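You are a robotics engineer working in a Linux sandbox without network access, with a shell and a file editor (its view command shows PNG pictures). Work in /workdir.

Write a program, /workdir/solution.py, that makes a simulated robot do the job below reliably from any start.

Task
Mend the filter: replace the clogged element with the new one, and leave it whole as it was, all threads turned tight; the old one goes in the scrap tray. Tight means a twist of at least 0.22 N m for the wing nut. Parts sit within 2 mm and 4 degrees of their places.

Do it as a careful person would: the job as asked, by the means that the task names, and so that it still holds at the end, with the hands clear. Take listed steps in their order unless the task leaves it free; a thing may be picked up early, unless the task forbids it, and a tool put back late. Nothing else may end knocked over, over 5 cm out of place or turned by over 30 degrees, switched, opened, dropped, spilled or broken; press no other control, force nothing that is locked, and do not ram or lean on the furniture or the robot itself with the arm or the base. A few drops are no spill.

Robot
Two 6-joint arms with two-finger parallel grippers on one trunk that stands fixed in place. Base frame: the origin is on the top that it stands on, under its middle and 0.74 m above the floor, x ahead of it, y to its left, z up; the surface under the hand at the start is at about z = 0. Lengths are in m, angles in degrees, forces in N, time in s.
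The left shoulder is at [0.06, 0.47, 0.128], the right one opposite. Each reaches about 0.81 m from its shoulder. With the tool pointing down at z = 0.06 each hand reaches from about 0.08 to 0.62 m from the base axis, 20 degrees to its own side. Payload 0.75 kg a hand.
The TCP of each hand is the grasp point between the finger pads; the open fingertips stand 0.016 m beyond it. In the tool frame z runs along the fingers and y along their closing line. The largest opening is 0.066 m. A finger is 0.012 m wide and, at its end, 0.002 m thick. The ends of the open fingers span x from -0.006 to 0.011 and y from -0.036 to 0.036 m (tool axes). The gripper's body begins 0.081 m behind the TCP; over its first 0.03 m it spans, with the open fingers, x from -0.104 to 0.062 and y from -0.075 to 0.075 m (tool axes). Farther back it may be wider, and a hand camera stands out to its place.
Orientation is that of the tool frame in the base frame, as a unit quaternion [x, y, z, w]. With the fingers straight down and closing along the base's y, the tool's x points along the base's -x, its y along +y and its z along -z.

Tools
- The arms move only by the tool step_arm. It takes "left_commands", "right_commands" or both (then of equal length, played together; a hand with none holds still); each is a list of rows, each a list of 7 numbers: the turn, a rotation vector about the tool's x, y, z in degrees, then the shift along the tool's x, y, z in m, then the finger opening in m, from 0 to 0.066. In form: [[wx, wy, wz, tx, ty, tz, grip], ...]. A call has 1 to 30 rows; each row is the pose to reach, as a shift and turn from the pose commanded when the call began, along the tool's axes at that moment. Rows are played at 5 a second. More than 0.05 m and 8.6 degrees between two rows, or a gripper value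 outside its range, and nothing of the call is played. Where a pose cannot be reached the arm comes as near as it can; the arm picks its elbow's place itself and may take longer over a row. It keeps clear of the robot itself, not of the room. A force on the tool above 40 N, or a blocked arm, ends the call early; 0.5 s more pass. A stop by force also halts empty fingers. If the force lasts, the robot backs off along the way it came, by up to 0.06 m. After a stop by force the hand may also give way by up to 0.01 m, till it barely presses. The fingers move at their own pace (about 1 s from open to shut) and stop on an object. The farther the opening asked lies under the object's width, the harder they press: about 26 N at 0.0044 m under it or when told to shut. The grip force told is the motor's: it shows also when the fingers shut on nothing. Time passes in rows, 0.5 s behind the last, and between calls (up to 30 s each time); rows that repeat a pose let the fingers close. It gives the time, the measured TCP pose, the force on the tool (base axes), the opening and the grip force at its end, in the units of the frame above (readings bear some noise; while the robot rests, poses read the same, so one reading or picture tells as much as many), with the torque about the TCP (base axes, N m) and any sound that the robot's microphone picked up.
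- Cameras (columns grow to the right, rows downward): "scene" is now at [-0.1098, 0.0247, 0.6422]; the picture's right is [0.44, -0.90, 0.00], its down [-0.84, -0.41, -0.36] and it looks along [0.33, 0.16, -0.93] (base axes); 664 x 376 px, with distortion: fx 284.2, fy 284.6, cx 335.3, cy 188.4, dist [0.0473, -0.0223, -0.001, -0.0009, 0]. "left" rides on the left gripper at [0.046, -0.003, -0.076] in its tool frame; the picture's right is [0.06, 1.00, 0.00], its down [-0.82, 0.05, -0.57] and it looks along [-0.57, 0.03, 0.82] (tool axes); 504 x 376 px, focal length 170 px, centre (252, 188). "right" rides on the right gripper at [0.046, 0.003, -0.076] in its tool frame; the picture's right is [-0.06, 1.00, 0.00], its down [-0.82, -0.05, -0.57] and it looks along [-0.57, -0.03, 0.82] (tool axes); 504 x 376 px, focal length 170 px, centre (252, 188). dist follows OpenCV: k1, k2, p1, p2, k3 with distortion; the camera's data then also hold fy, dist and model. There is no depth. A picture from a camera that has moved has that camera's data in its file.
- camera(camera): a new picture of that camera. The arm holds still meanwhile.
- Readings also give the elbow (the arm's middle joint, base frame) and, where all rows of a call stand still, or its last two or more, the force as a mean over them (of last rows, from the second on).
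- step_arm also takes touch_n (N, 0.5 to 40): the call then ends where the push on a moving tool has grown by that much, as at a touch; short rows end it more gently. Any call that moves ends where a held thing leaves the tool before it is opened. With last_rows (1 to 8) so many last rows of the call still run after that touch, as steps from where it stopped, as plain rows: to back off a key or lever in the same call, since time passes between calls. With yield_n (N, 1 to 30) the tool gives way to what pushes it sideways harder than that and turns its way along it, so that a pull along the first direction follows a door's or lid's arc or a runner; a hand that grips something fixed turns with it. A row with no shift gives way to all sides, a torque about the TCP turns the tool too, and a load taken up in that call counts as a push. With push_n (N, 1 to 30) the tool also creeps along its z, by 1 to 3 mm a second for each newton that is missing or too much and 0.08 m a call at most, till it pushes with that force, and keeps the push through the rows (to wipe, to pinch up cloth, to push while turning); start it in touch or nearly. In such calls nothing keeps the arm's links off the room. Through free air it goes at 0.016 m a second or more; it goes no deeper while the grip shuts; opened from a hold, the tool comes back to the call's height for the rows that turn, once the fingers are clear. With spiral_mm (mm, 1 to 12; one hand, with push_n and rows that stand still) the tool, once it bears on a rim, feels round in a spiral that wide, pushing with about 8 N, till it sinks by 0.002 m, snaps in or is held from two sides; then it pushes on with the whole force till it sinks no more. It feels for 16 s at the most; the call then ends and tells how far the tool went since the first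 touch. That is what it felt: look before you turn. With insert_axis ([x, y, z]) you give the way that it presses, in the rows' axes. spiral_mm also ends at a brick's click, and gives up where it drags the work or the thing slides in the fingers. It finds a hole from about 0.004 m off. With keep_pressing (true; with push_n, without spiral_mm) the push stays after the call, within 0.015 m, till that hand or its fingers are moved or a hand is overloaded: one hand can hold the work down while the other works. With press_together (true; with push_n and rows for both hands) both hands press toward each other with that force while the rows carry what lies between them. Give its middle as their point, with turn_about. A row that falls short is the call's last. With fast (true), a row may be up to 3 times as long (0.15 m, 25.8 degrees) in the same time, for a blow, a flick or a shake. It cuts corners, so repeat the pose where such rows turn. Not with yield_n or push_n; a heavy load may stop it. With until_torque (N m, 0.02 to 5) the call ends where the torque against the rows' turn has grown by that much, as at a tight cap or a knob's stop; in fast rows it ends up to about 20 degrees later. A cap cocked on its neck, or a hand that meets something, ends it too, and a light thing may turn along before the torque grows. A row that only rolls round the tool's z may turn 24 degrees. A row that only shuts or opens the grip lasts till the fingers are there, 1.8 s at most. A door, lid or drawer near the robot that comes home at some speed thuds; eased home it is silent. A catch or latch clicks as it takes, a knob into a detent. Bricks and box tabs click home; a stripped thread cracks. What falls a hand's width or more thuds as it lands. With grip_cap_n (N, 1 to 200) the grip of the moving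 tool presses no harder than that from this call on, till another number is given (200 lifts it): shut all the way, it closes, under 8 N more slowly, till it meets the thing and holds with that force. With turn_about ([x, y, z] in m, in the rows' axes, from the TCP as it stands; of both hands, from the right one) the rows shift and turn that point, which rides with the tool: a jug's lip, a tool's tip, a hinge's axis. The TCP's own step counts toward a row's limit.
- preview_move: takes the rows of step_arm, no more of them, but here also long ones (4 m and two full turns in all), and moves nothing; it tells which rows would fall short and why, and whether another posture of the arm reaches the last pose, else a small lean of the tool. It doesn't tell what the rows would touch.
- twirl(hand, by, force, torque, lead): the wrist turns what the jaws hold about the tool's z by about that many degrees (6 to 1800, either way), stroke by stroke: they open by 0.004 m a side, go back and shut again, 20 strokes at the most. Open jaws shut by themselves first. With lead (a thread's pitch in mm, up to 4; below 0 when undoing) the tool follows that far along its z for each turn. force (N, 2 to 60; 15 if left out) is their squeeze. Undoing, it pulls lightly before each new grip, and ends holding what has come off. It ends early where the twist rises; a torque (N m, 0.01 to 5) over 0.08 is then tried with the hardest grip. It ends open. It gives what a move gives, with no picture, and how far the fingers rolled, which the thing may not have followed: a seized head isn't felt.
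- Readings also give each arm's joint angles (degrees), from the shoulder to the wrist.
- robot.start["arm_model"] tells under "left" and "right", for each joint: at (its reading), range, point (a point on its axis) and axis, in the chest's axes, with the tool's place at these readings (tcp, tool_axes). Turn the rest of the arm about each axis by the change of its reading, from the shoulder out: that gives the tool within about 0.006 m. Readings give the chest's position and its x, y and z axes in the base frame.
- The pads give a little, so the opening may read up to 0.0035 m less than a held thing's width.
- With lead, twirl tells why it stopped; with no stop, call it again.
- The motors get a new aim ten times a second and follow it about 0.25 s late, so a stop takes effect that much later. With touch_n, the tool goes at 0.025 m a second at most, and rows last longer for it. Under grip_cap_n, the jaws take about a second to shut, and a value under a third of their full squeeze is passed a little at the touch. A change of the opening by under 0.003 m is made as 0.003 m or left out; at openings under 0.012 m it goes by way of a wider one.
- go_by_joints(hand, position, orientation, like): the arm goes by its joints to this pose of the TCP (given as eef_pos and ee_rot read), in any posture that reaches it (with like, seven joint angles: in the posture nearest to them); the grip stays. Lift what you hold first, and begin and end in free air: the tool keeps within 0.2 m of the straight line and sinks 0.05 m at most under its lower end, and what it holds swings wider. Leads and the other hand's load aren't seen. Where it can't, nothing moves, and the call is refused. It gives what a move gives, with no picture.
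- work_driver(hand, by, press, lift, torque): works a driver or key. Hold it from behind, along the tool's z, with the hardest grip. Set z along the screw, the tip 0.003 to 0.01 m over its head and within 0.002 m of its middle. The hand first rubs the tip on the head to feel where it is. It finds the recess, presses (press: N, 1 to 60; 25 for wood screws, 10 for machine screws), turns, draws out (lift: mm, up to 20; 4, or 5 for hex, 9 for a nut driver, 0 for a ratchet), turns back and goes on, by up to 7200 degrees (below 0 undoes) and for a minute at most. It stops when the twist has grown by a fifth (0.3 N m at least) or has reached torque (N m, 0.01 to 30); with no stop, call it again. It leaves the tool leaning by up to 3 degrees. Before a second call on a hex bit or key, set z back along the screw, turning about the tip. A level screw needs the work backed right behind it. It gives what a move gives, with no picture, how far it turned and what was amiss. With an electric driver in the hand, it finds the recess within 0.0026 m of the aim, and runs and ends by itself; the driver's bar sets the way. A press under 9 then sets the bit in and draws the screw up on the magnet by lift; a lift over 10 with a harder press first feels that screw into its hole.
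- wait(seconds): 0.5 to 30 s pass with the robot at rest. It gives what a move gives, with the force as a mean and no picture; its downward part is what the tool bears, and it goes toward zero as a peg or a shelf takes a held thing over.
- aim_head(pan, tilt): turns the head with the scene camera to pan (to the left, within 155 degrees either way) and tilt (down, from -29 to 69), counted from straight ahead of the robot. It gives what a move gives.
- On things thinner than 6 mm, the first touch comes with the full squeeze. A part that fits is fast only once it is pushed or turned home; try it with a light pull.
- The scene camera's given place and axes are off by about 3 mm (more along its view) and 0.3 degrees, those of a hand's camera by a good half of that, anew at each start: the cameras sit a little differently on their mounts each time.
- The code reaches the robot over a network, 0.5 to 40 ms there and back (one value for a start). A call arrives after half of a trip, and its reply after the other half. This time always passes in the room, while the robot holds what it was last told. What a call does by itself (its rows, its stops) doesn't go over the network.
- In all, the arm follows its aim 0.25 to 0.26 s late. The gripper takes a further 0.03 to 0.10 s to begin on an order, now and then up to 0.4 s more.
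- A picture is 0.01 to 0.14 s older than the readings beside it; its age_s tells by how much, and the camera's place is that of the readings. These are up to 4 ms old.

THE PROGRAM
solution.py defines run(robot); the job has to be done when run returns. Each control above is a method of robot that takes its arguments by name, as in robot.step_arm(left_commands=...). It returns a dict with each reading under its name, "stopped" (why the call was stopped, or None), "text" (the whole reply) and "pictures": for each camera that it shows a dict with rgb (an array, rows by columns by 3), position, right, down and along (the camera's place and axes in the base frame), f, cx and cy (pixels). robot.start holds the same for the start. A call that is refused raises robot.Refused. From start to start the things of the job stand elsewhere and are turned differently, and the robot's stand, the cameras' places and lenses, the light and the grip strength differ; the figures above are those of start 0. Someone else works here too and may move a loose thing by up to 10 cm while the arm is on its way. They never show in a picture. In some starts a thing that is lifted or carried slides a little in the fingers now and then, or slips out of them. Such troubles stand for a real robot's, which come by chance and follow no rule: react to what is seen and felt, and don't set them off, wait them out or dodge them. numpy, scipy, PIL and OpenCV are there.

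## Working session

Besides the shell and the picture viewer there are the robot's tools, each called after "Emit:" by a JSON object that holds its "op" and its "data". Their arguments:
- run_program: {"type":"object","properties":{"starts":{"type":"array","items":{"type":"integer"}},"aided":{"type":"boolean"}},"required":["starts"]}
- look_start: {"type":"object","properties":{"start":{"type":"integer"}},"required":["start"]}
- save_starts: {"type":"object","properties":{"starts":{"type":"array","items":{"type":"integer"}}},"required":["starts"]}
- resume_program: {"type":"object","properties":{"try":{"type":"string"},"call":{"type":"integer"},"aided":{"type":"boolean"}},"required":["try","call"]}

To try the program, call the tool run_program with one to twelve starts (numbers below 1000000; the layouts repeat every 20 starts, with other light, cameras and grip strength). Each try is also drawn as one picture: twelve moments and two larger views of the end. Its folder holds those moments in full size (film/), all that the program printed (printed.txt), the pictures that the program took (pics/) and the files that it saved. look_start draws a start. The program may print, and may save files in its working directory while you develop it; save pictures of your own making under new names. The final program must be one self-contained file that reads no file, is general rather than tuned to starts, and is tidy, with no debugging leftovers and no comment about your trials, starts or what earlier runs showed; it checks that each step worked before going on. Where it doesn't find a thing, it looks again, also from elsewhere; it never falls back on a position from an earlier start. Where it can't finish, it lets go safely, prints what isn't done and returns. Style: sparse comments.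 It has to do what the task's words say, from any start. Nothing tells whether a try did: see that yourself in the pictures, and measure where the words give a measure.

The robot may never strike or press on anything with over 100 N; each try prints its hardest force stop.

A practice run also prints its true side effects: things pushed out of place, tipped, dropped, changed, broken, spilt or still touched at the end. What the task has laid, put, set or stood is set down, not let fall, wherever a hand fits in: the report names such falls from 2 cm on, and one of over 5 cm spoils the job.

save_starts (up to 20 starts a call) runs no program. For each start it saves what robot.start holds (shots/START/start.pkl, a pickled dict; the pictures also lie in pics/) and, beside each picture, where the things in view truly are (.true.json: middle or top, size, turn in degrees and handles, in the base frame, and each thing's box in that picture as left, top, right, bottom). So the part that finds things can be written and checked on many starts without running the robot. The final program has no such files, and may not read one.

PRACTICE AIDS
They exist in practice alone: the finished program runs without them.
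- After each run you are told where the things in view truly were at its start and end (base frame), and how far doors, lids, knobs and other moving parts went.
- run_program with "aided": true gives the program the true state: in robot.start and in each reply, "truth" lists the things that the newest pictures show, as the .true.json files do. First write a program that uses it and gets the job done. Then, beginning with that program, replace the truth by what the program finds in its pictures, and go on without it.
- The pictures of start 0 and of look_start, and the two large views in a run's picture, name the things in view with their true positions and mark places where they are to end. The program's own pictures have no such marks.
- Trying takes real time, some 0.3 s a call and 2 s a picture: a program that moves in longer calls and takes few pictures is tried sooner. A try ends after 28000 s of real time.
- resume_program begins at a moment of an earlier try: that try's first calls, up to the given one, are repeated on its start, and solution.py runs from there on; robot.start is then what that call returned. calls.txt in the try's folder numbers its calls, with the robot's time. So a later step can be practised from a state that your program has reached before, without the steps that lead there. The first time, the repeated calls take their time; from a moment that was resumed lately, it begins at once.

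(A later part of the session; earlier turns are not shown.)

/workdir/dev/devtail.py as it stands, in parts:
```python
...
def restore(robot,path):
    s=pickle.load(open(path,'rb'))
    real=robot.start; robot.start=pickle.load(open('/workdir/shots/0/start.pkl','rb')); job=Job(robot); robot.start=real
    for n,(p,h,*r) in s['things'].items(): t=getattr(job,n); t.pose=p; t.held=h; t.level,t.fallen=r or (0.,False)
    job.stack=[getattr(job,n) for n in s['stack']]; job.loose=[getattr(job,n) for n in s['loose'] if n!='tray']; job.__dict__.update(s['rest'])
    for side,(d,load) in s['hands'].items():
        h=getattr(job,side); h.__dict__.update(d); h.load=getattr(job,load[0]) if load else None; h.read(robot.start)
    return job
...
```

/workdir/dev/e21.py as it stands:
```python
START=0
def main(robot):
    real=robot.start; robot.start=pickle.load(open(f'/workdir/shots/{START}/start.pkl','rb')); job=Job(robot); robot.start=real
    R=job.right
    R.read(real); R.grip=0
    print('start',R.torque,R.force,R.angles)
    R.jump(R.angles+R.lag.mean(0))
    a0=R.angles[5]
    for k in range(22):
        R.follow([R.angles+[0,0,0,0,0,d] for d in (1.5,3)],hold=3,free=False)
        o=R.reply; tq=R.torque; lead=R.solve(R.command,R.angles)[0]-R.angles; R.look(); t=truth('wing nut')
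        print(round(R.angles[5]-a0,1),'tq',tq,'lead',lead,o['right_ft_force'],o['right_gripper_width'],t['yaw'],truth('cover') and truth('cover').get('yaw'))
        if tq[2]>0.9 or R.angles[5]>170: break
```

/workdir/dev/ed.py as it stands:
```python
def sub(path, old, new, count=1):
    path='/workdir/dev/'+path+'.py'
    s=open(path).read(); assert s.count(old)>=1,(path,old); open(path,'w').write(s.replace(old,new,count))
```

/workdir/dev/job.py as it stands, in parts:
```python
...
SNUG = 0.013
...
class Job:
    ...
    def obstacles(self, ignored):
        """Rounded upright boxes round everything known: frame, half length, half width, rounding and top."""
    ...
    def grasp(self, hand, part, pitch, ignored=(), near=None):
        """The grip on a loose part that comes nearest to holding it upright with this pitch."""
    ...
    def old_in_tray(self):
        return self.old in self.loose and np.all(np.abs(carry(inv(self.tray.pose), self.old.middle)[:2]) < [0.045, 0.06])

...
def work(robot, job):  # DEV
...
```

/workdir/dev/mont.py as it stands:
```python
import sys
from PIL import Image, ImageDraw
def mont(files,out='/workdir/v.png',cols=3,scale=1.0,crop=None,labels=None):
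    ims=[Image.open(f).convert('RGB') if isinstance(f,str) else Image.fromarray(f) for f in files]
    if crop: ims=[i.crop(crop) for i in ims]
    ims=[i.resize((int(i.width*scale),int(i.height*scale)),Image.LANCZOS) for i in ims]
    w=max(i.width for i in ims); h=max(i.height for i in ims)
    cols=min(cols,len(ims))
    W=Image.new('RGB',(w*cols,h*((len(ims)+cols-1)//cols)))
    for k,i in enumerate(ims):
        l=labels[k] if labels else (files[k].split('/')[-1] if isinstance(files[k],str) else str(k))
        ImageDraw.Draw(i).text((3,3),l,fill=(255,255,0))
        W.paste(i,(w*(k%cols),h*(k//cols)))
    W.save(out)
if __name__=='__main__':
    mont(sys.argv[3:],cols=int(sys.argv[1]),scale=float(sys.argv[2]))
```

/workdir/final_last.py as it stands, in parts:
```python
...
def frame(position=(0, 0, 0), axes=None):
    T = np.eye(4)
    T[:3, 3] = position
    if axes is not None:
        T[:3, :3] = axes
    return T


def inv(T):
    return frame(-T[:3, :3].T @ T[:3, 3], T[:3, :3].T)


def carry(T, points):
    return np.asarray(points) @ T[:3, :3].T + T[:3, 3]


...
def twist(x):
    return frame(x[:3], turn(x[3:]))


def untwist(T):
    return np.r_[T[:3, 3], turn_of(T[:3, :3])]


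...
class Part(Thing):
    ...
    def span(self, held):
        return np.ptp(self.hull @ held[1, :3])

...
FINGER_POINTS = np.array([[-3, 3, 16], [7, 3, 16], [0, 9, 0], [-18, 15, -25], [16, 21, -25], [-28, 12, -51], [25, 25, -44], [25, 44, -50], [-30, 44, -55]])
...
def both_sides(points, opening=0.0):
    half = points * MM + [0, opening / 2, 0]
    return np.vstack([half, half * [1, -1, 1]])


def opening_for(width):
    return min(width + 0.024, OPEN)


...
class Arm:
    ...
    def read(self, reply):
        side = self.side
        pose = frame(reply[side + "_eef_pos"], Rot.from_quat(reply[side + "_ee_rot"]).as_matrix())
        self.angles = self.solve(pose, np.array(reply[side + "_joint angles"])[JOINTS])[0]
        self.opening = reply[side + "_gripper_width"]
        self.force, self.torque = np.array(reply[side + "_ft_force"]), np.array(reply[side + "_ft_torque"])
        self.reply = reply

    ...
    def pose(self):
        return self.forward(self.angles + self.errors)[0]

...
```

```bash
cd /workdir && grep -n "def obstacles" -A42 dev/job.py; ls runs/059_start1201/pics | sed -n 1,200p | tr '\n' ' '; W=190 ./o 059_start1201 "survey|Trouble|seen|search|closed|park|draw|tray|stop|==|sound|on rod" | sed -n '/^\[335\]/,/^\[480\]/p' | grep -v "as much as\|survey" | head -70
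```

```text
246:    def obstacles(self, ignored):
247-        """Rounded upright boxes round everything known: frame, half length, half width, rounding and top."""
248-        base, tray = self.filter.pose, self.tray.pose
249-        boxes = [(np.eye(4), 0, 0, 0.045, 1.0)] + [(frame(hand.shoulder), 0, 0, 0.1, 0.15) for hand in self.hands]
250-        boxes += [(base, 0.041, 0.051, 0.006, 0.007), (base, 0.036, 0.036, 0, 0.027), (base, 0.009, 0.056, 0, 0.027)]
251-        boxes += [(tray @ frame([0.053 * side, 0, 0]), 0, 0.066, 0.004, 0.03) for side in (1, -1)]
252-        boxes += [(tray @ frame([0, 0.068 * side, 0]), 0.051, 0, 0.004, 0.03) for side in (1, -1)]
253-        if self.filter not in ignored:
254-            boxes.append((base, 0, 0, 0.004 if any(part.level > 0.05 for part in ignored) else 0.025, ROD_TOP))
255-            boxes += [(base, 0, 0, part.radius, part.seat + part.height - 3 * MM) for part in self.stack]
256-        for part in self.loose:
257-            if part not in ignored:
258-                hull = carry(part.pose, part.hull)
259-                boxes.append((frame(part.spot * [1, 1, 0]), 0, 0, np.linalg.norm((hull - part.spot)[:, :2], axis=1).max(), hull[:, 2].max()))
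260-        return boxes
261-
262-    def room_for(self, points, boxes):
263-        gaps = [self.room_at(points) + 0.3 * points[:, 2]]
264-        for pose, half_x, half_y, rounding, top in boxes:
265-            outside = np.abs(carry(inv(pose), points)[:, :2]) - [half_x, half_y]
266-            beside = np.linalg.norm(np.maximum(outside, 0), axis=1) + np.minimum(outside.max(1), 0) - rounding
267-            gaps.append(np.maximum(beside, points[:, 2] - top))
268-        return np.concatenate(gaps).min()
269-
270-    def clearance(self, tool, boxes, width):
271-        """How far the hand at this pose keeps from everything else, as it closes on this width."""
272-        body = carry(tool, both_sides(BODY_POINTS))
273-        fingers = [carry(tool, both_sides(FINGER_POINTS, opening)) for opening in (width, opening_for(width))]
274-        return min(self.room_for(np.vstack([body, *fingers]), boxes), 10 * (body[:, 2].min() - 0.01))
275-
276-    def best_tool(self, hand, tools, ignored=(), widths=None, costs=None, least=0.0015):
277-        """The best of these tool poses that is clear and in reach, from above too; None if there is none."""
278-        boxes, options = self.obstacles(ignored), []
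279-        for tool, width, cost in zip(tools, widths or itertools.repeat(OPEN), costs or itertools.repeat(0)):
280-            clearance = self.clearance(tool, boxes, width)
281-            leans = norm(tool[:2, 2]) > 0.14
282-            awkward = 1.5 * wrapped(heading(tool[:, 2]) - heading(tool[:3, 3] - hand.shoulder)) if leans else wrapped(yaw_of(tool) - hand.yaw)
283-            if clearance > least:
284-                options.append((cost + abs(awkward) / 90 - min(clearance, 0.025) / 0.01, tool))
285-        for _, tool in sorted(options, key=lambda option: option[0]):
286-            if hand.posture(tool) is not None and hand.ceiling(tool, 0.135) is not None:
287-                return tool
288-        return None
000_left.json 000_left.png 000_right.json 000_right.png 000_scene.json 000_scene.png 004_scene.json 004_scene.png 007_right.json 007_right.png 008_right.json 008_right.png 010_right.json 010_right.png 013_right.json 013_right.png 015_right.json 015_right.png 018_right.json 018_right.png 021_right.json 021_right.png 029_right.json 029_right.png 042_right.json 042_right.png 064_right.json 064_right.png 086_right.json 086_right.png 108_right.json 108_right.png 111_right.json 111_right.png 113_right.json 113_right.png 116_right.json 116_right.png 118_right.json 118_right.png 121_scene.json 121_scene.png 123_right.json 123_right.png 126_right.json 126_right.png 131_scene.json 131_scene.png 133_right.json 133_right.png 140_right.json 140_right.png 147_scene.json 147_scene.png 155_right.json 155_right.png 156_scene.json 156_scene.png 158_right.json 158_right.png 164_scene.json 164_scene.png 167_right.json 167_right.png 173_scene.json 173_scene.png 175_right.json 175_right.png 177_right.json 177_right.png 183_right.json 183_right.png 193_right.json 193_right.png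 195_scene.json 195_scene.png 197_right.json 197_right.png 199_right.json 199_right.png 204_right.json 204_right.png 213_right.json 213_right.png 215_scene.json 215_scene.png 217_right.json 217_right.png 219_right.json 219_right.png 228_right.json 228_right.png 235_right.json 235_right.png 237_scene.json 237_scene.png 239_right.json 239_right.png 242_right.json 242_right.png 256_scene.json 256_scene.png 258_right.json 258_right.png 259_scene.json 259_scene.png 261_right.json 261_right.png 264_right.json 264_right.png 275_scene.json 275_scene.png 277_right.json 277_right.png 278_scene.json 278_scene.png 281_left.json 281_left.png 282_left.json 282_left.png 284_left.json 284_left.png 286_left.json 286_left.png 288_left.json 288_left.png 290_left.json 290_left.png 293_left.json 293_left.png 298_scene.json 298_scene.png 301_right.json 301_right.png 302_scene.json 302_scene.png 305_left.json 305_left.png 308_left.json 308_left.png 312_scene.json 312_scene.png 315_right.json 315_right.png 316_scene.json 316_scene.png 319_left.json 319_left.png 321_left.json 321_left.png 326_scene.json 326_scene.png 329_right.json 329_right.png 330_scene.json 330_scene.png 332_right.json 332_right.png 334_right.json 334_right.png 346_scene.json 346_scene.png 350_left.json 350_left.png 352_left.json 352_left.png 353_scene.json 353_scene.png 357_right.json 357_right.png 359_right.json 359_right.png 378_scene.json 378_scene.png 381_left.json 381_left.png 383_left.json 383_left.png 393_scene.json 393_scene.png 402_right.json 402_right.png 405_right.json 405_right.png 406_scene.json 406_scene.png 409_right.json 409_right.png 411_right.json 411_right.png 423_scene.json 423_scene.png 426_right.json 426_right.png 428_right.json 428_right.png 436_scene.json 436_scene.png 438_right.json 438_right.png [338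] seen wing nut 0.6 0.65 [7.02 7.55 0. ] [491.67 112.1 8.86 87.43 17.85 18.34]
[340] seen wing nut 0.62 0.72 [-0.76 0.45 0. ] [490.82 112.5 8.17 86.52 18.09 18.87]
[348] closed wing nut 0.041 0.04 [-9.16 -1.62 4.61]
[349] == 29 1090.6 1667.863
[350] park wing nut [0.3 0.02 0. ] -105.0 -90.0 -96.835
[352] stop: row 8 (left hand): the held thing left the tool; the commanded pose is now the measured one
[352] sound: heard thud
[353] Trouble: the wing nut slipped out of the fingers.
[353] == 30t 1090.6 1680.571
[359] search wing nut [None, None]
[362] search wing nut [(0.638, 0.643, (0.0), ([496.87, 19.1 , 8.41, 86.85, -20.13, -18. ])), None]
[362] == 31 1155.1 1699.826
[366] seen wing nut 0.49 0.55 [0.41 0.78 0. ] [496.8 20.08 9.47 89.6 -19.25 -14.43]
[368] seen wing nut 0.54 0.64 [-1.74 0.18 0. ] [496.79 19.38 8.66 84.28 -25.94 -24.63]
[375] Trouble: the right hand doesn't get to its place.
[375] == 32t 1241.1 1812.079
[382] seen wing nut 0.5 0.57 [ 1.87 -0.44 0. ] [496.93 19.83 9.38 89.32 -19.17 -14.45]
[384] seen wing nut 0.52 0.65 [-0.91 0.05 0. ] [495.81 19.96 8.62 88.61 -17.53 -13.96]
[386] draw wing nut 0.011 [-67.61 18.12 0. ] [485.18 9.88 22.96 28.61 137.95 12.47]
[389] == 33 1324.4 1937.287
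[391] search wing nut [(0.552, 0.891, (0.0), ([437.36, 33.03, 8.27, 85.78, -24.08, 4.87])), None]
[393] search wing nut [(0.598, 0.712, (0.0), ([438.17, 29.87, 8.87, 89.28, -15.09, -14.36])), None]
[396] search wing nut [(0.583, 0.701, (0.0), ([441.25, 29.82, 8.14, 82.45, -31.55, -2.11])), None]
[396] == 34 1356.0 1990.242
[399] seen wing nut 0.58 0.58 [0.95 1.69 0. ] [439.45 31.45 8.44 84.1 -29.16 -2.55]
[401] seen wing nut 0.5 0.46 [-0.09 -1.04 0. ] [439.68 30.28 8.32 83.63 -30.54 -4.19]
[407] Trouble: the right hand doesn't get to its place.
[407] == 35t 1451.2 2128.486
[413] seen wing nut 0.61 0.64 [0.13 1.32 0. ] [439.66 31.67 8.3 83.02 -31.04 -1.98]
[415] seen wing nut 0.49 0.47 [-1.08 -1.39 0. ] [436.54 30.85 8.5 88.38 -9.38 -5.53]
[419] closed wing nut 0.041 0.04 [-11.35 -1.18 15.28]
[420] == 36 1500.9 2210.251
[421] park wing nut [ 0.24 -0.04 0. ] -150.0 -20.0 -59.433
[424] Trouble: the right arm can't reach [ 0.24 -0.05 0.02].
[424] == 37t 1511.3 2231.072
[427] park wing nut [ 0.24 -0.04 0. ] -149.781 -30.0 -64.925
[433] == 38 1531.2 2267.227
[436] seen wing nut 0.78 0.95 [-8.49 -1.76 0. ] [233.73 -43.51 -0.57 0.89 -0.05 131. ]
[438] seen wing nut 0.73 0.84 [ 0.09 -0.45 0. ] [233.88 -43.94 -0.19 0.57 -0.4 131.64]
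[440] closed wing nut 0.017 0.017 [ 0.41 -0.6 14.97]
[441] stop: row 7 : the held thing left the tool; the commanded pose is now the measured one
[442] Trouble: the wing nut slipped out of the fingers.
[442] == 39t 1549.7 2291.846
[447] search wing nut [(0.620, 0.597, (0.0), ([284.67, -7.03, 8.52, 69.13, -60.77, -37.61])), None]
[449] search wing nut [(0.536, 0.740, (0.0), ([283.43, -5.7 , 8.12, 79.66, -47.94, -44.29])), None]
[449] == 40 1566.1 2326.356
[452] seen wing nut 0.54 0.62 [1.02 1.28 0. ] [284.74 -4.11 8.41 82.33 -42.71 -42.25]
[454] seen wing nut 0.61 0.6 [-1.21 -0.69 0. ] [284.18 -5.85 9.7 71.51 -57.5 -35.71]
[460] closed wing nut 0.041 0.04 [-7.85 0.89 16.55]
[461] == 41 1630.3 2389.383
[462] park wing nut [ 0.24 -0.04 0. ] -150.0 -10.0 -49.753
[469] == 42 1648.7 2406.567
[472] seen wing nut 0.77 0.93 [-2.28 1.88 0. ] [239.95 -39.97 -0.58 0.54 0.56 132.14]
[474] seen wing nut 0.69 0.76 [ 0.14 -0.45 0. ] [240.2 -40.31 0.28 0.15 -0.52 132.82]
[476] closed wing nut 0.017 0.017 [-1.23 -1.76 15.04]
[477] == 43 1666.5 2425.888
[487] == 44 1682.9 2443.077
[489] on rod wing nut 0.67 0.93 [ 0.31 0.26 109.95 0.06 0.04 68.57]
[491] closed wing nut 0.017 0.017 [ 0.55 0.58 20.74]
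[496] closed wing nut 0.017 0.017 [-1.14 0.1 18.14]
[501] on rod wing nut 0.71 0.83 [ 0.67 0.73 107.89 -0.09 -0.04 70.2 ]
[503] closed wing nut 0.017 0.017 [ 1.31 0.35 21.67]
[508] on rod wing nut 0.74 0.94 [ 0.51 0.58 107.56 -0.01 0.01 71.08]
[510] closed wing nut 0.017 0.017 [ 1.37 0.43 21.86]
[515] on rod wing nut 0.74 0.93 [ 0.11 0.36 107.3 -0.03 0.02 71.47]
[516] closed wing nut 0.017 0.017 [-1.78 0.53 21.55]
[521] on rod wing nut 0.75 0.93 [ 0.49 0.94 106.41 -0.1 -0.02 72.25]
[523] closed wing nut 0.017 0.017 [-0.44 0.56 18.38]
[528] on rod wing nut 0.74 0.92 [ 0.31 0.34 106.33 -0.12 -0.08 72.43]
[529] closed wing nut 0.017 0.017 [-1.02 0.65 18.08]
```

```bash
cd /workdir && P=runs/059_start1201/pics; python3 dev/mont.py 3 1 $P/237_scene.png $P/239_right.png $P/242_right.png $P/258_right.png $P/261_right.png $P/264_right.png $P/275_scene.png $P/277_right.png $P/278_scene.png; sed -n 236,280p runs/059_start1201/calls.txt | tr '\n' ';'
```

```text
236 549.2 s step_arm;237 555.7 s step_arm;238 555.7 s camera;239 563.6 s step_arm;240 563.6 s camera;241 580.5 s camera;242 587.0 s step_arm;243 591.4 s step_arm;244 591.4 s camera;245 591.9 s camera;246 594.7 s step_arm;247 594.7 s camera;248 597.5 s step_arm;249 597.5 s camera;250 599.6 s step_arm;251 599.7 s camera;252 604.5 s step_arm;253 604.5 s camera;254 630.8 s step_arm;255 630.8 s camera;256 661.5 s step_arm;257 662.3 s step_arm;258 664.8 s step_arm;259 664.8 s camera;260 672.2 s step_arm;261 677.8 s step_arm;262 677.8 s camera;263 698.3 s camera;264 704.2 s step_arm;265 709.7 s step_arm;266 709.8 s camera;267 741.5 s step_arm;268 741.5 s camera;269 768.7 s step_arm;270 769.5 s step_arm;271 772.0 s step_arm;272 772.1 s camera;273 779.3 s step_arm;274 784.9 s step_arm;275 784.9 s camera;276 802.8 s camera;277 808.5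 s step_arm;278 814.0 s step_arm;279 814.0 s camera;280 841.5 s step_arm;
```

View /workdir/v.png

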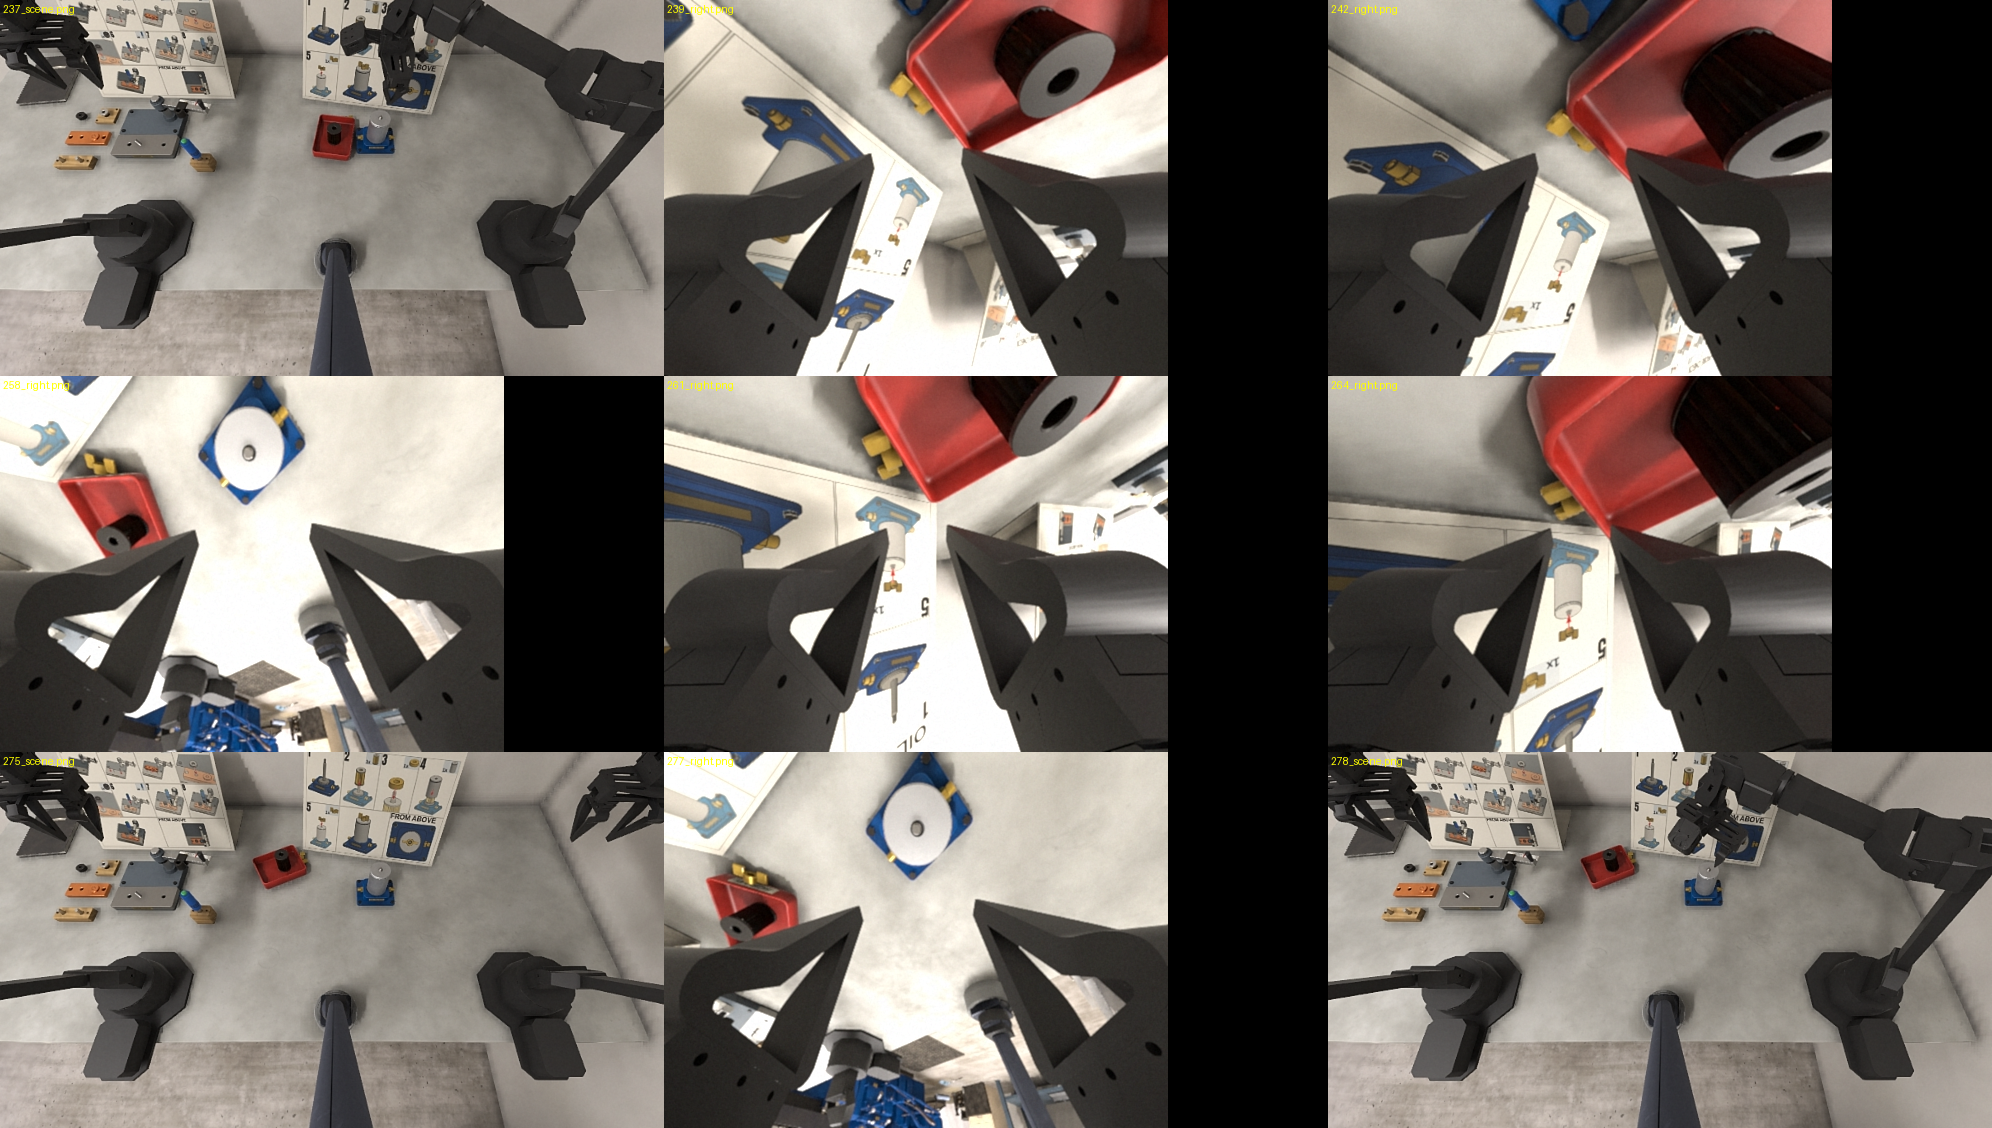

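```bash
cd /workdir && cat py; cat > dev/t_pinch.py <<'EOF'
import sys,pickle,types,time
src=''.join(open(f'/workdir/dev/{n}.py').read() for n in ('core','models','arm','job','devtail'))
exec(src)
print=builtins.print
class R: pass
def load(run,tag):
    r=R(); r.start=pickle.load(open('/workdir/shots/0/start.pkl','rb'))
    return restore(r,f'/workdir/runs/{run}/state_{tag}.pkl')
if __name__=='__main__':
    for tag,tool,op in (('15',[438.37,-38.57,20.5,-61.16,148.49,11.05],0.021),('17',[483.96,31.94,20.3,-27.86,142.35,31.28],0.022)):
        job=load('059_start1201',tag)
        if tag=='17': job.tray.pose=load('059_start1201','18').tray.pose
        T=twist(np.array(tool)/K)
        tips=carry(T,both_sides(FINGER_POINTS[:3],op))
        print(tag,'tips in the tray frame (wall at 53 / 68):\n',carry(inv(job.tray.pose),tips)*1000,'\nnut',carry(inv(job.tray.pose),job.nut.middle)*1000)
EOF
python3 dev/t_pinch.py
```

```text
#!/bin/bash
rm -f /workdir/v.png; PYTHONPATH=/workdir/dev:/workdir:$PYTHONPATH exec python3 "$@"
15 tips in the tray frame (wall at 53 / 68):
 [[-15.45 -69.67   6.57]
 [-22.98 -64.11   3.05]
 [-18.66 -59.83  20.49]
 [-31.51 -91.38   6.58]
 [-39.04 -85.81   3.07]
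 [-41.85 -91.18  20.51]] 
nut [-28.47 -79.8    7.04]
17 tips in the tray frame (wall at 53 / 68):
 [[ 11.39 -65.2   13.58]
 [  4.56 -60.71   7.82]
 [  1.24 -58.24  25.82]
 [  1.46 -90.22   5.86]
 [ -5.37 -85.73   0.09]
 [-12.94 -93.98  14.78]] 
nut [ -3.83 -80.89   8.75]
```

```bash
cd /workdir && ./py - <<'EOF'
from ed import sub
sub('job','''    def clearance(self, tool, boxes, width):
''','''    def in_tray(self, points, margin=0.0):
        return np.all(np.abs(carry(inv(self.tray.pose), points)[..., :2]) + margin < TRAY_WALLS, axis=-1)

    def clearance(self, tool, boxes, width):
''')
sub('job','''        tools = [tool for tool in tools if part.span(inv(tool) @ part.pose) < 0.06]
''','''        tools = [tool for tool in tools if part.span(inv(tool) @ part.pose) < 0.06 and not self.across_tray_wall(tool, part)]
''')
sub('job','''    def pinch(self, hand, part, near=None):
''','''    def across_tray_wall(self, tool, part):
        tips = carry(tool, both_sides(FINGER_POINTS[:2], opening_for(part.span(inv(tool) @ part.pose) - SNUG)))
        return np.any(self.in_tray(tips) != self.in_tray(part.middle))

    def pinch(self, hand, part, near=None):
''')
sub('job','''    def old_in_tray(self):
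        return self.old in self.loose and np.all(np.abs(carry(inv(self.tray.pose), self.old.middle)[:2]) < [0.045, 0.06])

''','')
sub('job','''self.scrapped = self.old_in_tray()''','''self.scrapped = self.old in self.loose and self.in_tray(self.old.middle, 0.008)''')
sub('job','''TRAY_FLOOR = 0.004
''','''TRAY_FLOOR = 0.004
TRAY_WALLS = [0.053, 0.068]
''')
sub('job','''tray @ frame([0.053 * side, 0, 0])''','''tray @ frame([TRAY_WALLS[0] * side, 0, 0])''')
sub('job','''tray @ frame([0, 0.068 * side, 0])''','''tray @ frame([0, TRAY_WALLS[1] * side, 0])''')
EOF
cat > dev/t_p2.py <<'EOF'
from t_pinch import *
for tag in ('15','17','19','21'):
    job=load('059_start1201',tag)
    if tag in('17','19'): job.tray.pose=load('059_start1201',{'17':'18','19':'21'}[tag]).tray.pose
    nut=job.nut
    print(tag,'nut',untwist(nut.pose)*K,'in tray frame',carry(inv(job.tray.pose),nut.middle)*1000,'axis',nut.pose[:3,2],'wings',nut.pose[:3,0])
    for h in job.hands:
        t0=time.time(); g=job.grasp(h,nut,0); t1=time.time(); T=job.pinch(h,nut)
        print(' ',h.side,'grasp',g is not None,round(t1-t0,1),round(time.time()-t1,1))
        if T is not None:
            w=nut.span(inv(T)@nut.pose)
            print('   tool z',T[:3,2],'y',T[:3,1],'span',round(w,3),'clear',round(job.clearance(T,job.obstacles([nut]),w-SNUG),4),'tips',carry(inv(job.tray.pose)@T,both_sides(FINGER_POINTS[:2],w))[:,1]*1000)
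EOF
cd dev && python3 t_p2.py
```

```text
15 nut [434.93 -37.39  13.1   95.02  95.97  46.72] in tray frame [-28.47 -79.8    7.04] axis [ 0.8  -0.01 -0.61] wings [-0.    1.   -0.01]
  right grasp False 0.0 0.2
   tool z [ 0.    0.34 -0.94] y [-0.   -0.94 -0.34] span 0.043 clear 0.0003 tips [-79.98 -89.87 -73.05 -82.94]
  left grasp False 0.0 0.2
   tool z [ 0.32 -0.34 -0.88] y [-0.12 -0.94  0.32] span 0.044 clear 0.0031 tips [-79.9  -89.19 -78.55 -87.84]
17 nut [483.13  38.51   8.59  82.08  35.84  18.36] in tray frame [ -3.83 -80.89   8.75] axis [ 0.58 -0.82  0.02] wings [ 0.8   0.56 -0.21]
  right grasp False 0.0 0.4
  left grasp False 0.0 0.1
   tool z [ 0.41 -0.41 -0.82] y [0.71 0.71 0.  ] span 0.043 clear -0.0001 tips [-88.54 -80.37 -85.01 -76.84]
19 nut [488.2  106.62   8.11  87.1   13.54  16.56] in tray frame [ -1.6  -88.14   8.51] axis [ 0.33 -0.94  0.04] wings [0.94 0.33 0.03]
  right grasp False 0.0 0.3
  left grasp True 0.0 0.2
   tool z [ 0.09 -0.33 -0.94] y [0.97 0.26 0.  ] span 0.041 clear 0.0057 tips [-97.7  -88.5  -88.11 -78.91]
21 nut [488.17 106.22   8.03  89.83  -0.42  28.94] in tray frame [ -2.01 -88.45   8.27] axis [ 0.31 -0.95  0.02] wings [0.9  0.3  0.32]
  right grasp False 0.0 0.4
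  left grasp True 0.0 0.2
   tool z [ 0.17 -0.3  -0.94] y [-0.87 -0.5   0.  ] span 0.042 clear 0.005 tips [-89.09 -98.47 -86.29 -95.67]
```

```bash
cd /workdir && cat > dev/e22.py <<'EOF'
def main(robot):
    job=restore(robot,'/workdir/runs/059_start1201/state_15.pkl')
    work(robot,job)
EOF
./mk e22
```

```text
(no output)
```

Emit:
{"op": "resume_program", "data": {"try": "059_start1201", "call": 204}}

```text
start 1201: the program ran to its end; ended at 1118 s after 247 calls; force stops 0; side effects: none; picture: runs/060_start1201/film.png
truly, at the start (base frame, m): new element middle [0.196, -0.11, 0.028], turned 138.0 degrees; filter cover middle [0.36, -0.12, 0.067], turned -90.0 degrees; wing nut middle [0.36, -0.12, 0.116], turned -90.0 degrees; scrap tray top [0.363, 0.004, 0.004], turned 82.0 degrees; gauging probe middle [0.27, 0.37, 0.066], turned -90.0 degrees; probe slide middle [0.409, 0.432, 0.079], slid to 0.0 (shut 0.0, open 0.042); swing arm middle [0.423, 0.447, 0.08], turned to 80.0 degrees (shut 0.0, open 80.0); probe leaflet middle [0.619, 0.54, 0.133], turned -90.0 degrees; scrap tray middle [0.363, 0.004, 0.015], turned 82.0 degrees; filter leaflet middle [0.588, -0.115, 0.133], turned -100.0 degrees; copper test workpiece middle [0.36, 0.73, 0.008], turned -90.0 degrees
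truly, at the end (base frame, m): filter cover middle [0.36, -0.12, 0.067], turned -90.0 degrees; wing nut middle [0.36, -0.12, 0.116], turned 102.0 degrees; clogged element middle [0.356, 0.005, 0.032], turned -97.0 degrees; scrap tray top [0.356, 0.005, 0.004], turned 81.0 degrees; gauging probe middle [0.27, 0.37, 0.066], turned -90.0 degrees; probe slide middle [0.409, 0.432, 0.079], slid to 0.0 (shut 0.0, open 0.042); swing arm middle [0.423, 0.447, 0.08], turned to 80.0 degrees (shut 0.0, open 80.0); copper test workpiece middle [0.36, 0.73, 0.008], turned -90.0 degrees; probe leaflet middle [0.619, 0.54, 0.133], turned -90.0 degrees
truly, parts that move: probe slide slides from 0 (shut) to 42 (open) mm: 0 at the start, 0 to 0 on the way, 0 at the end; swing arm turns from 0 (shut) to 80 (open) degrees: 80 at the start, 80 to 80 on the way, 80 at the end
```

```bash
cd /workdir && cp final_052.py solution.py; W=170 ./o 060_start1201 "Trouble|seen|search|closed|park|draw|stop|==|sound|proof" | grep -v "as much as\|survey" | head -90
```

```text
[3] seen wing nut 0.64 0.61 [-0.61 0.48 0. ] [432.28 -36.95 7.76 68.28 70. 67.9 ]
[5] seen wing nut 0.57 0.51 [ 0.29 -1.82 0. ] [432.58 -38.3 7.88 71.38 67.57 67.08]
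[12] draw wing nut 0.0 [ 0. 70. 0.] [ 443.61 -42.08 24.28 -159.94 0.24 -0.36]
[15] == 00 420.6 89.503
[18] search wing nut [None, None]
[20] search wing nut [(0.551, 0.523, (0.0), ([442.44, 24.85, 8.76, 84.25, 56.42, 81.55])), None]
[23] search wing nut [(0.497, 0.387, (0.0), ([445.12, 23.52, 8.66, 83.48, 58.1 , 82.32])), None]
[25] search wing nut [(0.493, 0.531, (0.0), ([442.06, 27.03, 8.25, 85.41, 51.2 , 76.17])), None]
[25] == 01 476.1 174.526
[38] seen wing nut 0.58 0.66 [-0.83 6.65 0. ] [441.61 31.5 9.35 70.81 67.36 67.19]
[40] seen wing nut 0.6 0.68 [ 0.2 -0.11 0. ] [441.85 31.72 9.44 80.14 54.98 79.43]
[51] closed wing nut 0.028 0.04 [-11.99 -2.07 12.61]
[51] Trouble: the fingers missed the wing nut.
[51] == 02t 491.4 318.357
[58] seen wing nut 0.6 0.6 [-0.51 -7.77 0. ] [441.35 24.2 9.39 82.24 55.29 76.97]
[60] seen wing nut 0.52 0.63 [-1.15 0.45 0. ] [440.18 24.43 8.95 72.2 66.11 65.5 ]
[63] closed wing nut 0.041 0.04 [-9.12 0.97 6.98]
[64] == 03 576.9 440.076
[65] park wing nut [ 0.22 -0.06 0. ] -165.0 -90.0 -110.942
[71] == 04 576.9 465.5
[77] seen wing nut 0.53 0.63 [ 1.35 -2.42 0. ] [214.5 -66.26 8.91 45.44 86.59 67.27]
[79] seen wing nut 0.55 0.62 [0.84 0.74 0. ] [215.4 -65.73 9.89 46.78 88.15 68.85]
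[82] closed wing nut 0.041 0.039 [-7.99 -1.27 12.83]
[83] == 05 741.7 625.602
[84] park wing nut [ 0.36 -0.26 0. ] -195.0 -20.0 -61.142
[90] == 06 757.0 649.398
[93] seen wing nut 0.76 0.94 [-1.79 2. 0. ] [ 361.06 -259.63 -0.25 -1.5 -3.16 87.73]
[95] seen wing nut 0.74 0.86 [-0.37 0.29 0. ] [ 360.07 -259.42 -0.69 0.89 0.02 87.93]
[98] closed wing nut 0.017 0.017 [-0.85 -0.17 16.02]
[99] stop: row 7 : the held thing left the tool; the commanded pose is now the measured one
[100] Trouble: the wing nut slipped out of the fingers.
[100] == 07t 779.7 681.773
[105] search wing nut [(0.713, 0.858, (0.0), ([ 364.23, -260.83, 12.98, 112.58, 70.04, 33.12])), None]
[105] == 08 787.5 698.762
[108] seen wing nut 0.67 0.79 [-0.57 -0.75 0. ] [ 363.73 -261.98 14.03 113.3 73.43 33.42]
[110] seen wing nut 0.59 0.68 [ 0.91 -0.49 0. ] [ 364.73 -262.06 14.87 114.66 68.98 32.71]
[113] closed wing nut 0.041 0.04 [-9.36 -0.93 9.96]
[114] == 09 845.9 801.247
[115] park wing nut [ 0.36 -0.26 0. ] -60.0 -90.0 -99.798
[122] == 10 865.7 829.062
[125] seen wing nut 0.64 0.68 [-2.92 -1.14 0. ] [ 365.32 -268.89 8.98 52.87 -107.58 -115.93]
[127] seen wing nut 0.67 0.73 [ 0.44 -0.67 0. ] [ 365.23 -269.91 7.96 48.62 -107.22 -121.28]
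[132] closed wing nut 0.04 0.039 [-7.26 -0.51 16.45]
[133] == 11 889.2 863.505
[134] park wing nut [ 0.36 -0.26 0. ] -180.0 -10.0 -47.644
[141] == 12 908.2 897.287
[145] seen wing nut 0.76 0.93 [-1.09 -0.34 0. ] [ 361.09 -262.26 -0.59 -0.05 1.16 69.88]
[147] seen wing nut 0.75 0.9 [ 0.54 -0.01 0. ] [ 361.45 -262.07 -0.63 1.62 1.37 69.44]
[151] closed wing nut 0.017 0.017 [ 2.46 1.26 15.42]
[152] == 13 934.6 939.965
[160] == 14 953.9 973.918
[164] closed wing nut 0.017 0.017 [ 0.64 0.79 21.95]
[169] closed wing nut 0.017 0.017 [-0.87 -0.07 19.97]
[176] closed wing nut 0.017 0.017 [ 0.51 0.82 21.77]
[183] closed wing nut 0.017 0.017 [-0.44 0.79 17.53]
[190] closed wing nut 0.017 0.017 [ 1.81 0.12 21.37]
[197] closed wing nut 0.017 0.017 [-0.28 1.03 16.88]
[204] closed wing nut 0.017 0.017 [ 1.02 0.55 19.12]
[210] closed wing nut 0.017 0.017 [-1.22 0.33 19.89]
[216] closed wing nut 0.017 0.017 [-0.33 0.78 19.6 ]
[222] closed wing nut 0.017 0.017 [ 0.87 0.83 19.8 ]
[223] stop: row 24 : the torque grew by the amount asked; the commanded pose is now the measured one
[231] closed wing nut 0.017 0.017 [-0.54 0.4 19.45]
[232] stop: row 5 : the torque grew by the amount asked; the commanded pose is now the measured one
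[234] proof -37.467 [0.08 0.21 0.46] 0.12
[235] proof -35.925 [ 0.08 -0.1 0.55] 0.12
[236] proof -34.163 [0.23 0.14 0.53] 0.12
[237] proof -32.614 [0.25 0.2 0.58] 0.12
[238] proof -30.917 [0.3 0.19 0.61] 0.12
[239] proof -29.23 [0.27 0.24 0.65] 0.12
[240] proof -27.773 [ 0.14 -0.07 0.77] 0.12
[241] proof -26.398 [ 0.14 -0.08 0.81] 0.12
[245] == 15 1113.3 1215.129
```

```bash
cd /workdir && sed -i 's/range(22)/range(45)/; s/tq\[2\]>0.9/tq[2]>2.0/' dev/e21.py && ./mk e21; grep proof runs/059_start1204/out.txt | tail -1
```

```text
[292]   proof -30.079 [0.09 0.25 0.67] 0.125
```

Emit:
{"op": "resume_program", "data": {"try": "059_start1204", "call": 292, "aided": true}}

```text
start 1204: the program ran to its end; ended at 564 s after 91 calls; force stops 0; side effects: filter nut is still touched; picture: runs/061_start1204/film.png
truly, at the start (base frame, m): new element middle [0.249, 0.005, 0.028], turned 33.0 degrees; filter cover middle [0.31, -0.17, 0.067], turned -90.0 degrees; wing nut middle [0.31, -0.17, 0.116], turned -90.0 degrees; scrap tray top [0.359, -0.039, 0.004], turned -8.0 degrees; scrap tray middle [0.359, -0.039, 0.015], turned -8.0 degrees; filter leaflet middle [0.56, -0.039, 0.133], turned -95.0 degrees; gauging probe middle [0.22, 0.32, 0.066], turned -90.0 degrees; probe slide middle [0.359, 0.382, 0.079], slid to 0.0 (shut 0.0, open 0.042); swing arm middle [0.373, 0.397, 0.08], turned to 80.0 degrees (shut 0.0, open 80.0)
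truly, at the end (base frame, m): new element middle [0.309, -0.17, 0.062], turned 17.0 degrees; filter cover middle [0.31, -0.169, 0.067], turned -91.0 degrees; wing nut middle [0.31, -0.17, 0.116], turned -99.0 degrees; clogged element middle [0.358, -0.037, 0.032], turned -35.0 degrees; scrap tray top [0.359, -0.039, 0.004], turned -8.0 degrees; scrap tray middle [0.359, -0.039, 0.015], turned -8.0 degrees; swing arm middle [0.373, 0.397, 0.08], turned to 80.0 degrees (shut 0.0, open 80.0); probe slide middle [0.359, 0.382, 0.079], slid to 0.0 (shut 0.0, open 0.042); gauging probe middle [0.22, 0.32, 0.066], turned -90.0 degrees; filter leaflet middle [0.56, -0.039, 0.133], turned -95.0 degrees; probe leaflet middle [0.569, 0.49, 0.133], turned -90.0 degrees; copper test workpiece middle [0.31, 0.68, 0.008], turned -90.0 degrees
truly, parts that move: probe slide slides from 0 (shut) to 42 (open) mm: 0 at the start, 0 to 0 on the way, 0 at the end; swing arm turns from 0 (shut) to 80 (open) degrees: 80 at the start, 80 to 80 on the way, 80 at the end
```

```bash
cd /workdir && cp final_052.py solution.py; cat runs/061_start1204/out.txt | cut -c1-150
```

```text
[0] start [0.1  0.22 0.67] [-0.4 -2.9 -0.4] [ 51.95   8.41  99.19  -3.71  71.83 -30.07]
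[3] 1.4 tq [-0.03  0.38  0.71] lead [-0.02 -0.93 -0.51  0.01 -0.08  1.68] [3.9, 0.7, 0.9] 0.017 -72.0 None
[5] 3.0 tq [-0.01  0.34  0.74] lead [-0.05 -0.91 -0.54  0.06 -0.01  1.42] [3.4, 1.9, 0.1] 0.017 -73.0 None
[7] 4.4 tq [-0.04  0.37  0.81] lead [-0.06 -0.92 -0.52  0.07 -0.06  1.61] [3.5, 3.4, 0.5] 0.017 -74.0 None
[9] 5.8 tq [-0.02  0.49  0.84] lead [-0.08 -0.88 -0.58  0.11  0.02  1.63] [4.2, 2.6, 2.2] 0.017 -76.0 None
[11] 7.2 tq [0.04 0.48 0.86] lead [-0.04 -0.87 -0.57 -0.   -0.01  1.72] [4.0, 2.7, 1.0] 0.017 -77.0 None
[13] 8.5 tq [0.03 0.47 0.91] lead [-0.13 -0.83 -0.63  0.15  0.05  1.77] [4.0, 1.9, 0.4] 0.017 -78.0 None
[15] 9.7 tq [-0.08  0.38  0.94] lead [-0.2  -0.81 -0.67  0.3   0.1   1.89] [2.8, 1.2, 0.0] 0.017 -79.0 None
[17] 10.8 tq [0.03 0.44 0.94] lead [-0.21 -0.83 -0.64  0.31  0.06  2.  ] [4.1, 2.0, 0.2] 0.018 -80.0 None
[19] 11.9 tq [-0.02  0.49  1.  ] lead [-0.2  -0.83 -0.63  0.24  0.03  2.16] [2.7, 0.1, 2.5] 0.018 -80.0 None
[21] 12.5 tq [-0.18 -0.04  0.98] lead [-0.22 -0.78 -0.71  0.25  0.13  2.46] [-0.9, -1.8, 0.1] 0.018 -81.0 None
[23] 13.5 tq [0.02 0.44 1.  ] lead [-0.22 -0.8  -0.68  0.24  0.09  2.14] [2.1, -0.1, -0.5] 0.018 -81.0 None
[25] 14.5 tq [0.03 0.49 1.01] lead [-0.28 -0.81 -0.65  0.31 -0.    2.05] [2.9, 0.0, -0.1] 0.018 -82.0 None
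[27] 15.4 tq [-0.04  0.21  0.98] lead [-0.3  -0.77 -0.72  0.31  0.09  2.12] [1.6, 0.0, 0.3] 0.018 -83.0 None
[29] 16.5 tq [0.01 0.56 1.06] lead [-0.35 -0.8  -0.68  0.37  0.01  1.91] [2.5, 0.7, 1.5] 0.018 -83.0 None
[31] 17.7 tq [0.12 0.41 1.13] lead [-0.37 -0.74 -0.75  0.33  0.1   1.9 ] [-0.5, -3.4, 0.2] 0.018 -84.0 None
[33] 18.5 tq [0.23 0.44 1.13] lead [-0.31 -0.76 -0.73  0.22  0.06  2.32] [0.5, -2.2, -0.3] 0.019 -84.0 None
[35] 19.5 tq [0.18 0.42 1.16] lead [-0.31 -0.77 -0.69  0.19  0.    2.25] [1.0, -2.4, 0.1] 0.019 -85.0 None
[37] 20.6 tq [0.12 0.47 1.15] lead [-0.32 -0.81 -0.65  0.26 -0.09  2.02] [0.4, -2.3, 0.6] 0.019 -86.0 None
[39] 21.8 tq [0.09 0.41 1.17] lead [-0.38 -0.72 -0.78  0.43  0.07  1.81] [0.9, -2.5, 0.8] 0.019 -86.0 None
[41] 22.6 tq [0.   0.47 1.16] lead [-0.37 -0.81 -0.66  0.22 -0.1   2.37] [1.3, -1.3, 0.8] 0.019 -87.0 None
[43] 23.4 tq [0.04 0.64 1.19] lead [-0.39 -0.86 -0.6   0.29 -0.19  2.21] [2.7, -0.2, 1.2] 0.019 -88.0 None
[45] 24.1 tq [0.16 0.59 1.17] lead [-0.37 -0.8  -0.66  0.26 -0.11  2.52] [0.4, -0.4, 0.8] 0.019 -88.0 None
[47] 24.8 tq [-0.07  0.44  1.19] lead [-0.37 -0.81 -0.65  0.27 -0.14  2.38] [0.2, -1.2, 1.2] 0.019 -89.0 None
[49] 25.7 tq [0.1  0.52 1.25] lead [-0.38 -0.75 -0.73  0.26 -0.05  2.22] [1.2, -2.6, -0.8] 0.019 -89.0 None
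[51] 26.5 tq [0.   0.6  1.22] lead [-0.36 -0.8  -0.67  0.27 -0.14  2.31] [2.0, 0.1, 0.8] 0.019 -90.0 None
[53] 27.2 tq [0.02 0.58 1.2 ] lead [-0.36 -0.74 -0.75  0.25 -0.05  2.34] [3.3, 0.2, 2.0] 0.019 -90.0 None
[55] 28.2 tq [0.17 0.52 1.29] lead [-0.34 -0.76 -0.71  0.21 -0.11  2.2 ] [0.4, -2.7, 1.0] 0.02 -91.0 None
[57] 29.0 tq [0.29 0.57 1.25] lead [-0.35 -0.81 -0.63  0.27 -0.21  2.4 ] [0.0, -3.8, 1.2] 0.02 -92.0 None
[59] 29.7 tq [0.14 0.52 1.33] lead [-0.32 -0.74 -0.72  0.23 -0.12  2.33] [0.5, -2.1, 0.5] 0.02 -92.0 None
[61] 30.4 tq [0.04 0.61 1.24] lead [-0.3  -0.76 -0.7   0.17 -0.15  2.48] [2.3, 0.3, 0.6] 0.02 -93.0 None
[63] 31.0 tq [0.21 0.46 1.26] lead [-0.33 -0.71 -0.77  0.19 -0.05  2.56] [-0.8, -4.1, -0.4] 0.02 -93.0 None
[65] 31.7 tq [0.14 0.47 1.33] lead [-0.38 -0.75 -0.73  0.3  -0.14  2.42] [-0.4, -2.8, 0.6] 0.02 -94.0 None
[67] 32.4 tq [0.13 0.53 1.27] lead [-0.37 -0.8  -0.64  0.32 -0.26  2.37] [1.6, -2.7, 0.4] 0.02 -94.0 None
[69] 33.1 tq [0.2  0.51 1.31] lead [-0.37 -0.81 -0.63  0.25 -0.28  2.52] [1.1, -3.4, 0.5] 0.02 -95.0 None
[71] 33.9 tq [0.14 0.48 1.31] lead [-0.34 -0.83 -0.6   0.22 -0.3   2.42] [1.9, -3.1, -1.5] 0.02 -95.0 None
[73] 34.5 tq [0.27 0.56 1.34] lead [-0.3  -0.78 -0.66  0.21 -0.19  2.54] [1.2, -3.0, 0.6] 0.02 -96.0 None
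[75] 35.1 tq [0.   0.63 1.33] lead [-0.29 -0.76 -0.67  0.19 -0.2   2.64] [2.0, -0.9, 0.9] 0.02 -96.0 None
[77] 35.7 tq [0.2  0.54 1.32] lead [-0.27 -0.78 -0.65  0.16 -0.23  2.61] [1.2, -3.7, -0.1] 0.02 -97.0 None
[79] 36.3 tq [0.13 0.66 1.27] lead [-0.25 -0.79 -0.64  0.11 -0.24  2.68] [3.0, 0.0, 0.1] 0.02 -97.0 None
[81] 37.1 tq [0.08 0.61 1.33] lead [-0.32 -0.78 -0.64  0.25 -0.25  2.28] [2.1, -2.2, 1.2] 0.021 -98.0 None
[83] 37.9 tq [-0.08  0.67  1.2 ] lead [-0.3  -0.74 -0.7   0.25 -0.14  2.41] [1.5, -3.0, -1.6] 0.021 -98.0 None
[85] 39.7 tq [0.12 0.33 0.7 ] lead [-0.25 -0.76 -0.67  0.16 -0.08  1.35] [-0.5, -1.9, 0.4] 0.021 -99.0 None
[87] 41.6 tq [-0.02  0.34  0.72] lead [-0.3  -0.71 -0.75  0.34  0.15  1.29] [1.5, -0.1, 1.0] 0.022 -99.0 None
[89] 43.4 tq [0.01 0.37 0.71] lead [-0.24 -0.75 -0.71  0.19  0.25  1.29] [1.4, 0.1, 2.3] 0.022 -99.0 None
[91] 45.2 tq [0.18 0.16 0.73] lead [-0.26 -0.78 -0.59  0.15  0.39  1.43] [0.8, -1.1, -0.1] 0.021 -99.0 None
```

```bash
cd /workdir && ./mkfinal && cp solution.py final_062.py && diff final_052.py solution.py; grep -c "" solution.py; grep -n "DEV\|pickle\|open(" solution.py; python3 -m pyflakes solution.py 2>&1 | head
```

```text
840c840
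< TIGHT = 0.4
---
> TIGHT = 0.5
843a844
> TRAY_WALLS = [0.053, 0.068]
1075,1076c1076,1077
<         boxes += [(tray @ frame([0.053 * side, 0, 0]), 0, 0.066, 0.004, 0.03) for side in (1, -1)]
<         boxes += [(tray @ frame([0, 0.068 * side, 0]), 0.051, 0, 0.004, 0.03) for side in (1, -1)]
---
>         boxes += [(tray @ frame([TRAY_WALLS[0] * side, 0, 0]), 0, 0.066, 0.004, 0.03) for side in (1, -1)]
>         boxes += [(tray @ frame([0, TRAY_WALLS[1] * side, 0]), 0.051, 0, 0.004, 0.03) for side in (1, -1)]
1093a1095,1097
>     def in_tray(self, points, margin=0.0):
>         return np.all(np.abs(carry(inv(self.tray.pose), points)[..., :2]) + margin < TRAY_WALLS, axis=-1)
> 
1132a1137,1140
>     def across_tray_wall(self, tool, part):
>         tips = carry(tool, both_sides(FINGER_POINTS[:2], opening_for(part.span(inv(tool) @ part.pose) - SNUG)))
>         return np.any(self.in_tray(tips) != self.in_tray(part.middle))
> 
1137c1145
<         tools = [tool for tool in tools if part.span(inv(tool) @ part.pose) < 0.06]
---
>         tools = [tool for tool in tools if part.span(inv(tool) @ part.pose) < 0.06 and not self.across_tray_wall(tool, part)]
1426c1434
<             tool = moved(nut.gripped(nut.pose, yaw_of(hand.pose)), 2 * MM * UP)
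---
>             tool = moved(nut.gripped(nut.pose, yaw_of(hand.pose)), (3 if way > 0 else 2) * MM * UP)
1475a1484,1493
>     def turn_home(self, drag):
>         """Turns the nut on in small steps. Returns whether the twist has stayed high for three of them."""
>         hand, twists = self.right, [0, 0]
>         while hand.angles[5] < ROLL_LIMIT:
>             hand.follow([hand.angles + [0, 0, 0, 0, 0, step] for step in (1.5, 3)], hold=3, free=False)
>             twists.append(hand.torque[2] - drag)
>             if min(twists[-3:]) > TIGHT:
>                 return True
>         return False
> 
1484c1502
<             stopped = hand.roll(angle, rise=-2 * MM, speed=8 if late else 22.5, until_torque=0.2)
---
>             stopped = hand.roll(angle, rise=0 if late else -2 * MM, speed=8 if late else 22.5, until_torque=0.2)
1488,1491c1506,1507
<             # The hub slips in the fingers till the wings bear on them; from there on the twist rises.
<             while stopped and late and not self.tight and hand.angles[5] < ROLL_LIMIT:
<                 hand.follow([hand.angles + [0, 0, 0, 0, 0, step] for step in (1.5, 3)], hold=3, free=False)
<                 self.tight = hand.torque[2] > np.median(drags) + TIGHT
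---
>             elif stopped and hand.angles[5] < ROLL_LIMIT - 35:
>                 self.tight = self.turn_home(np.median(drags))
1536,1538d1551
<     def old_in_tray(self):
<         return self.old in self.loose and np.all(np.abs(carry(inv(self.tray.pose), self.old.middle)[:2]) < [0.045, 0.06])
< 
1563c1576
<             self.scrapped = self.old_in_tray()
---
>             self.scrapped = self.old in self.loose and self.in_tray(self.old.middle, 0.008)
1626
python3.13: No module named pyflakes
```

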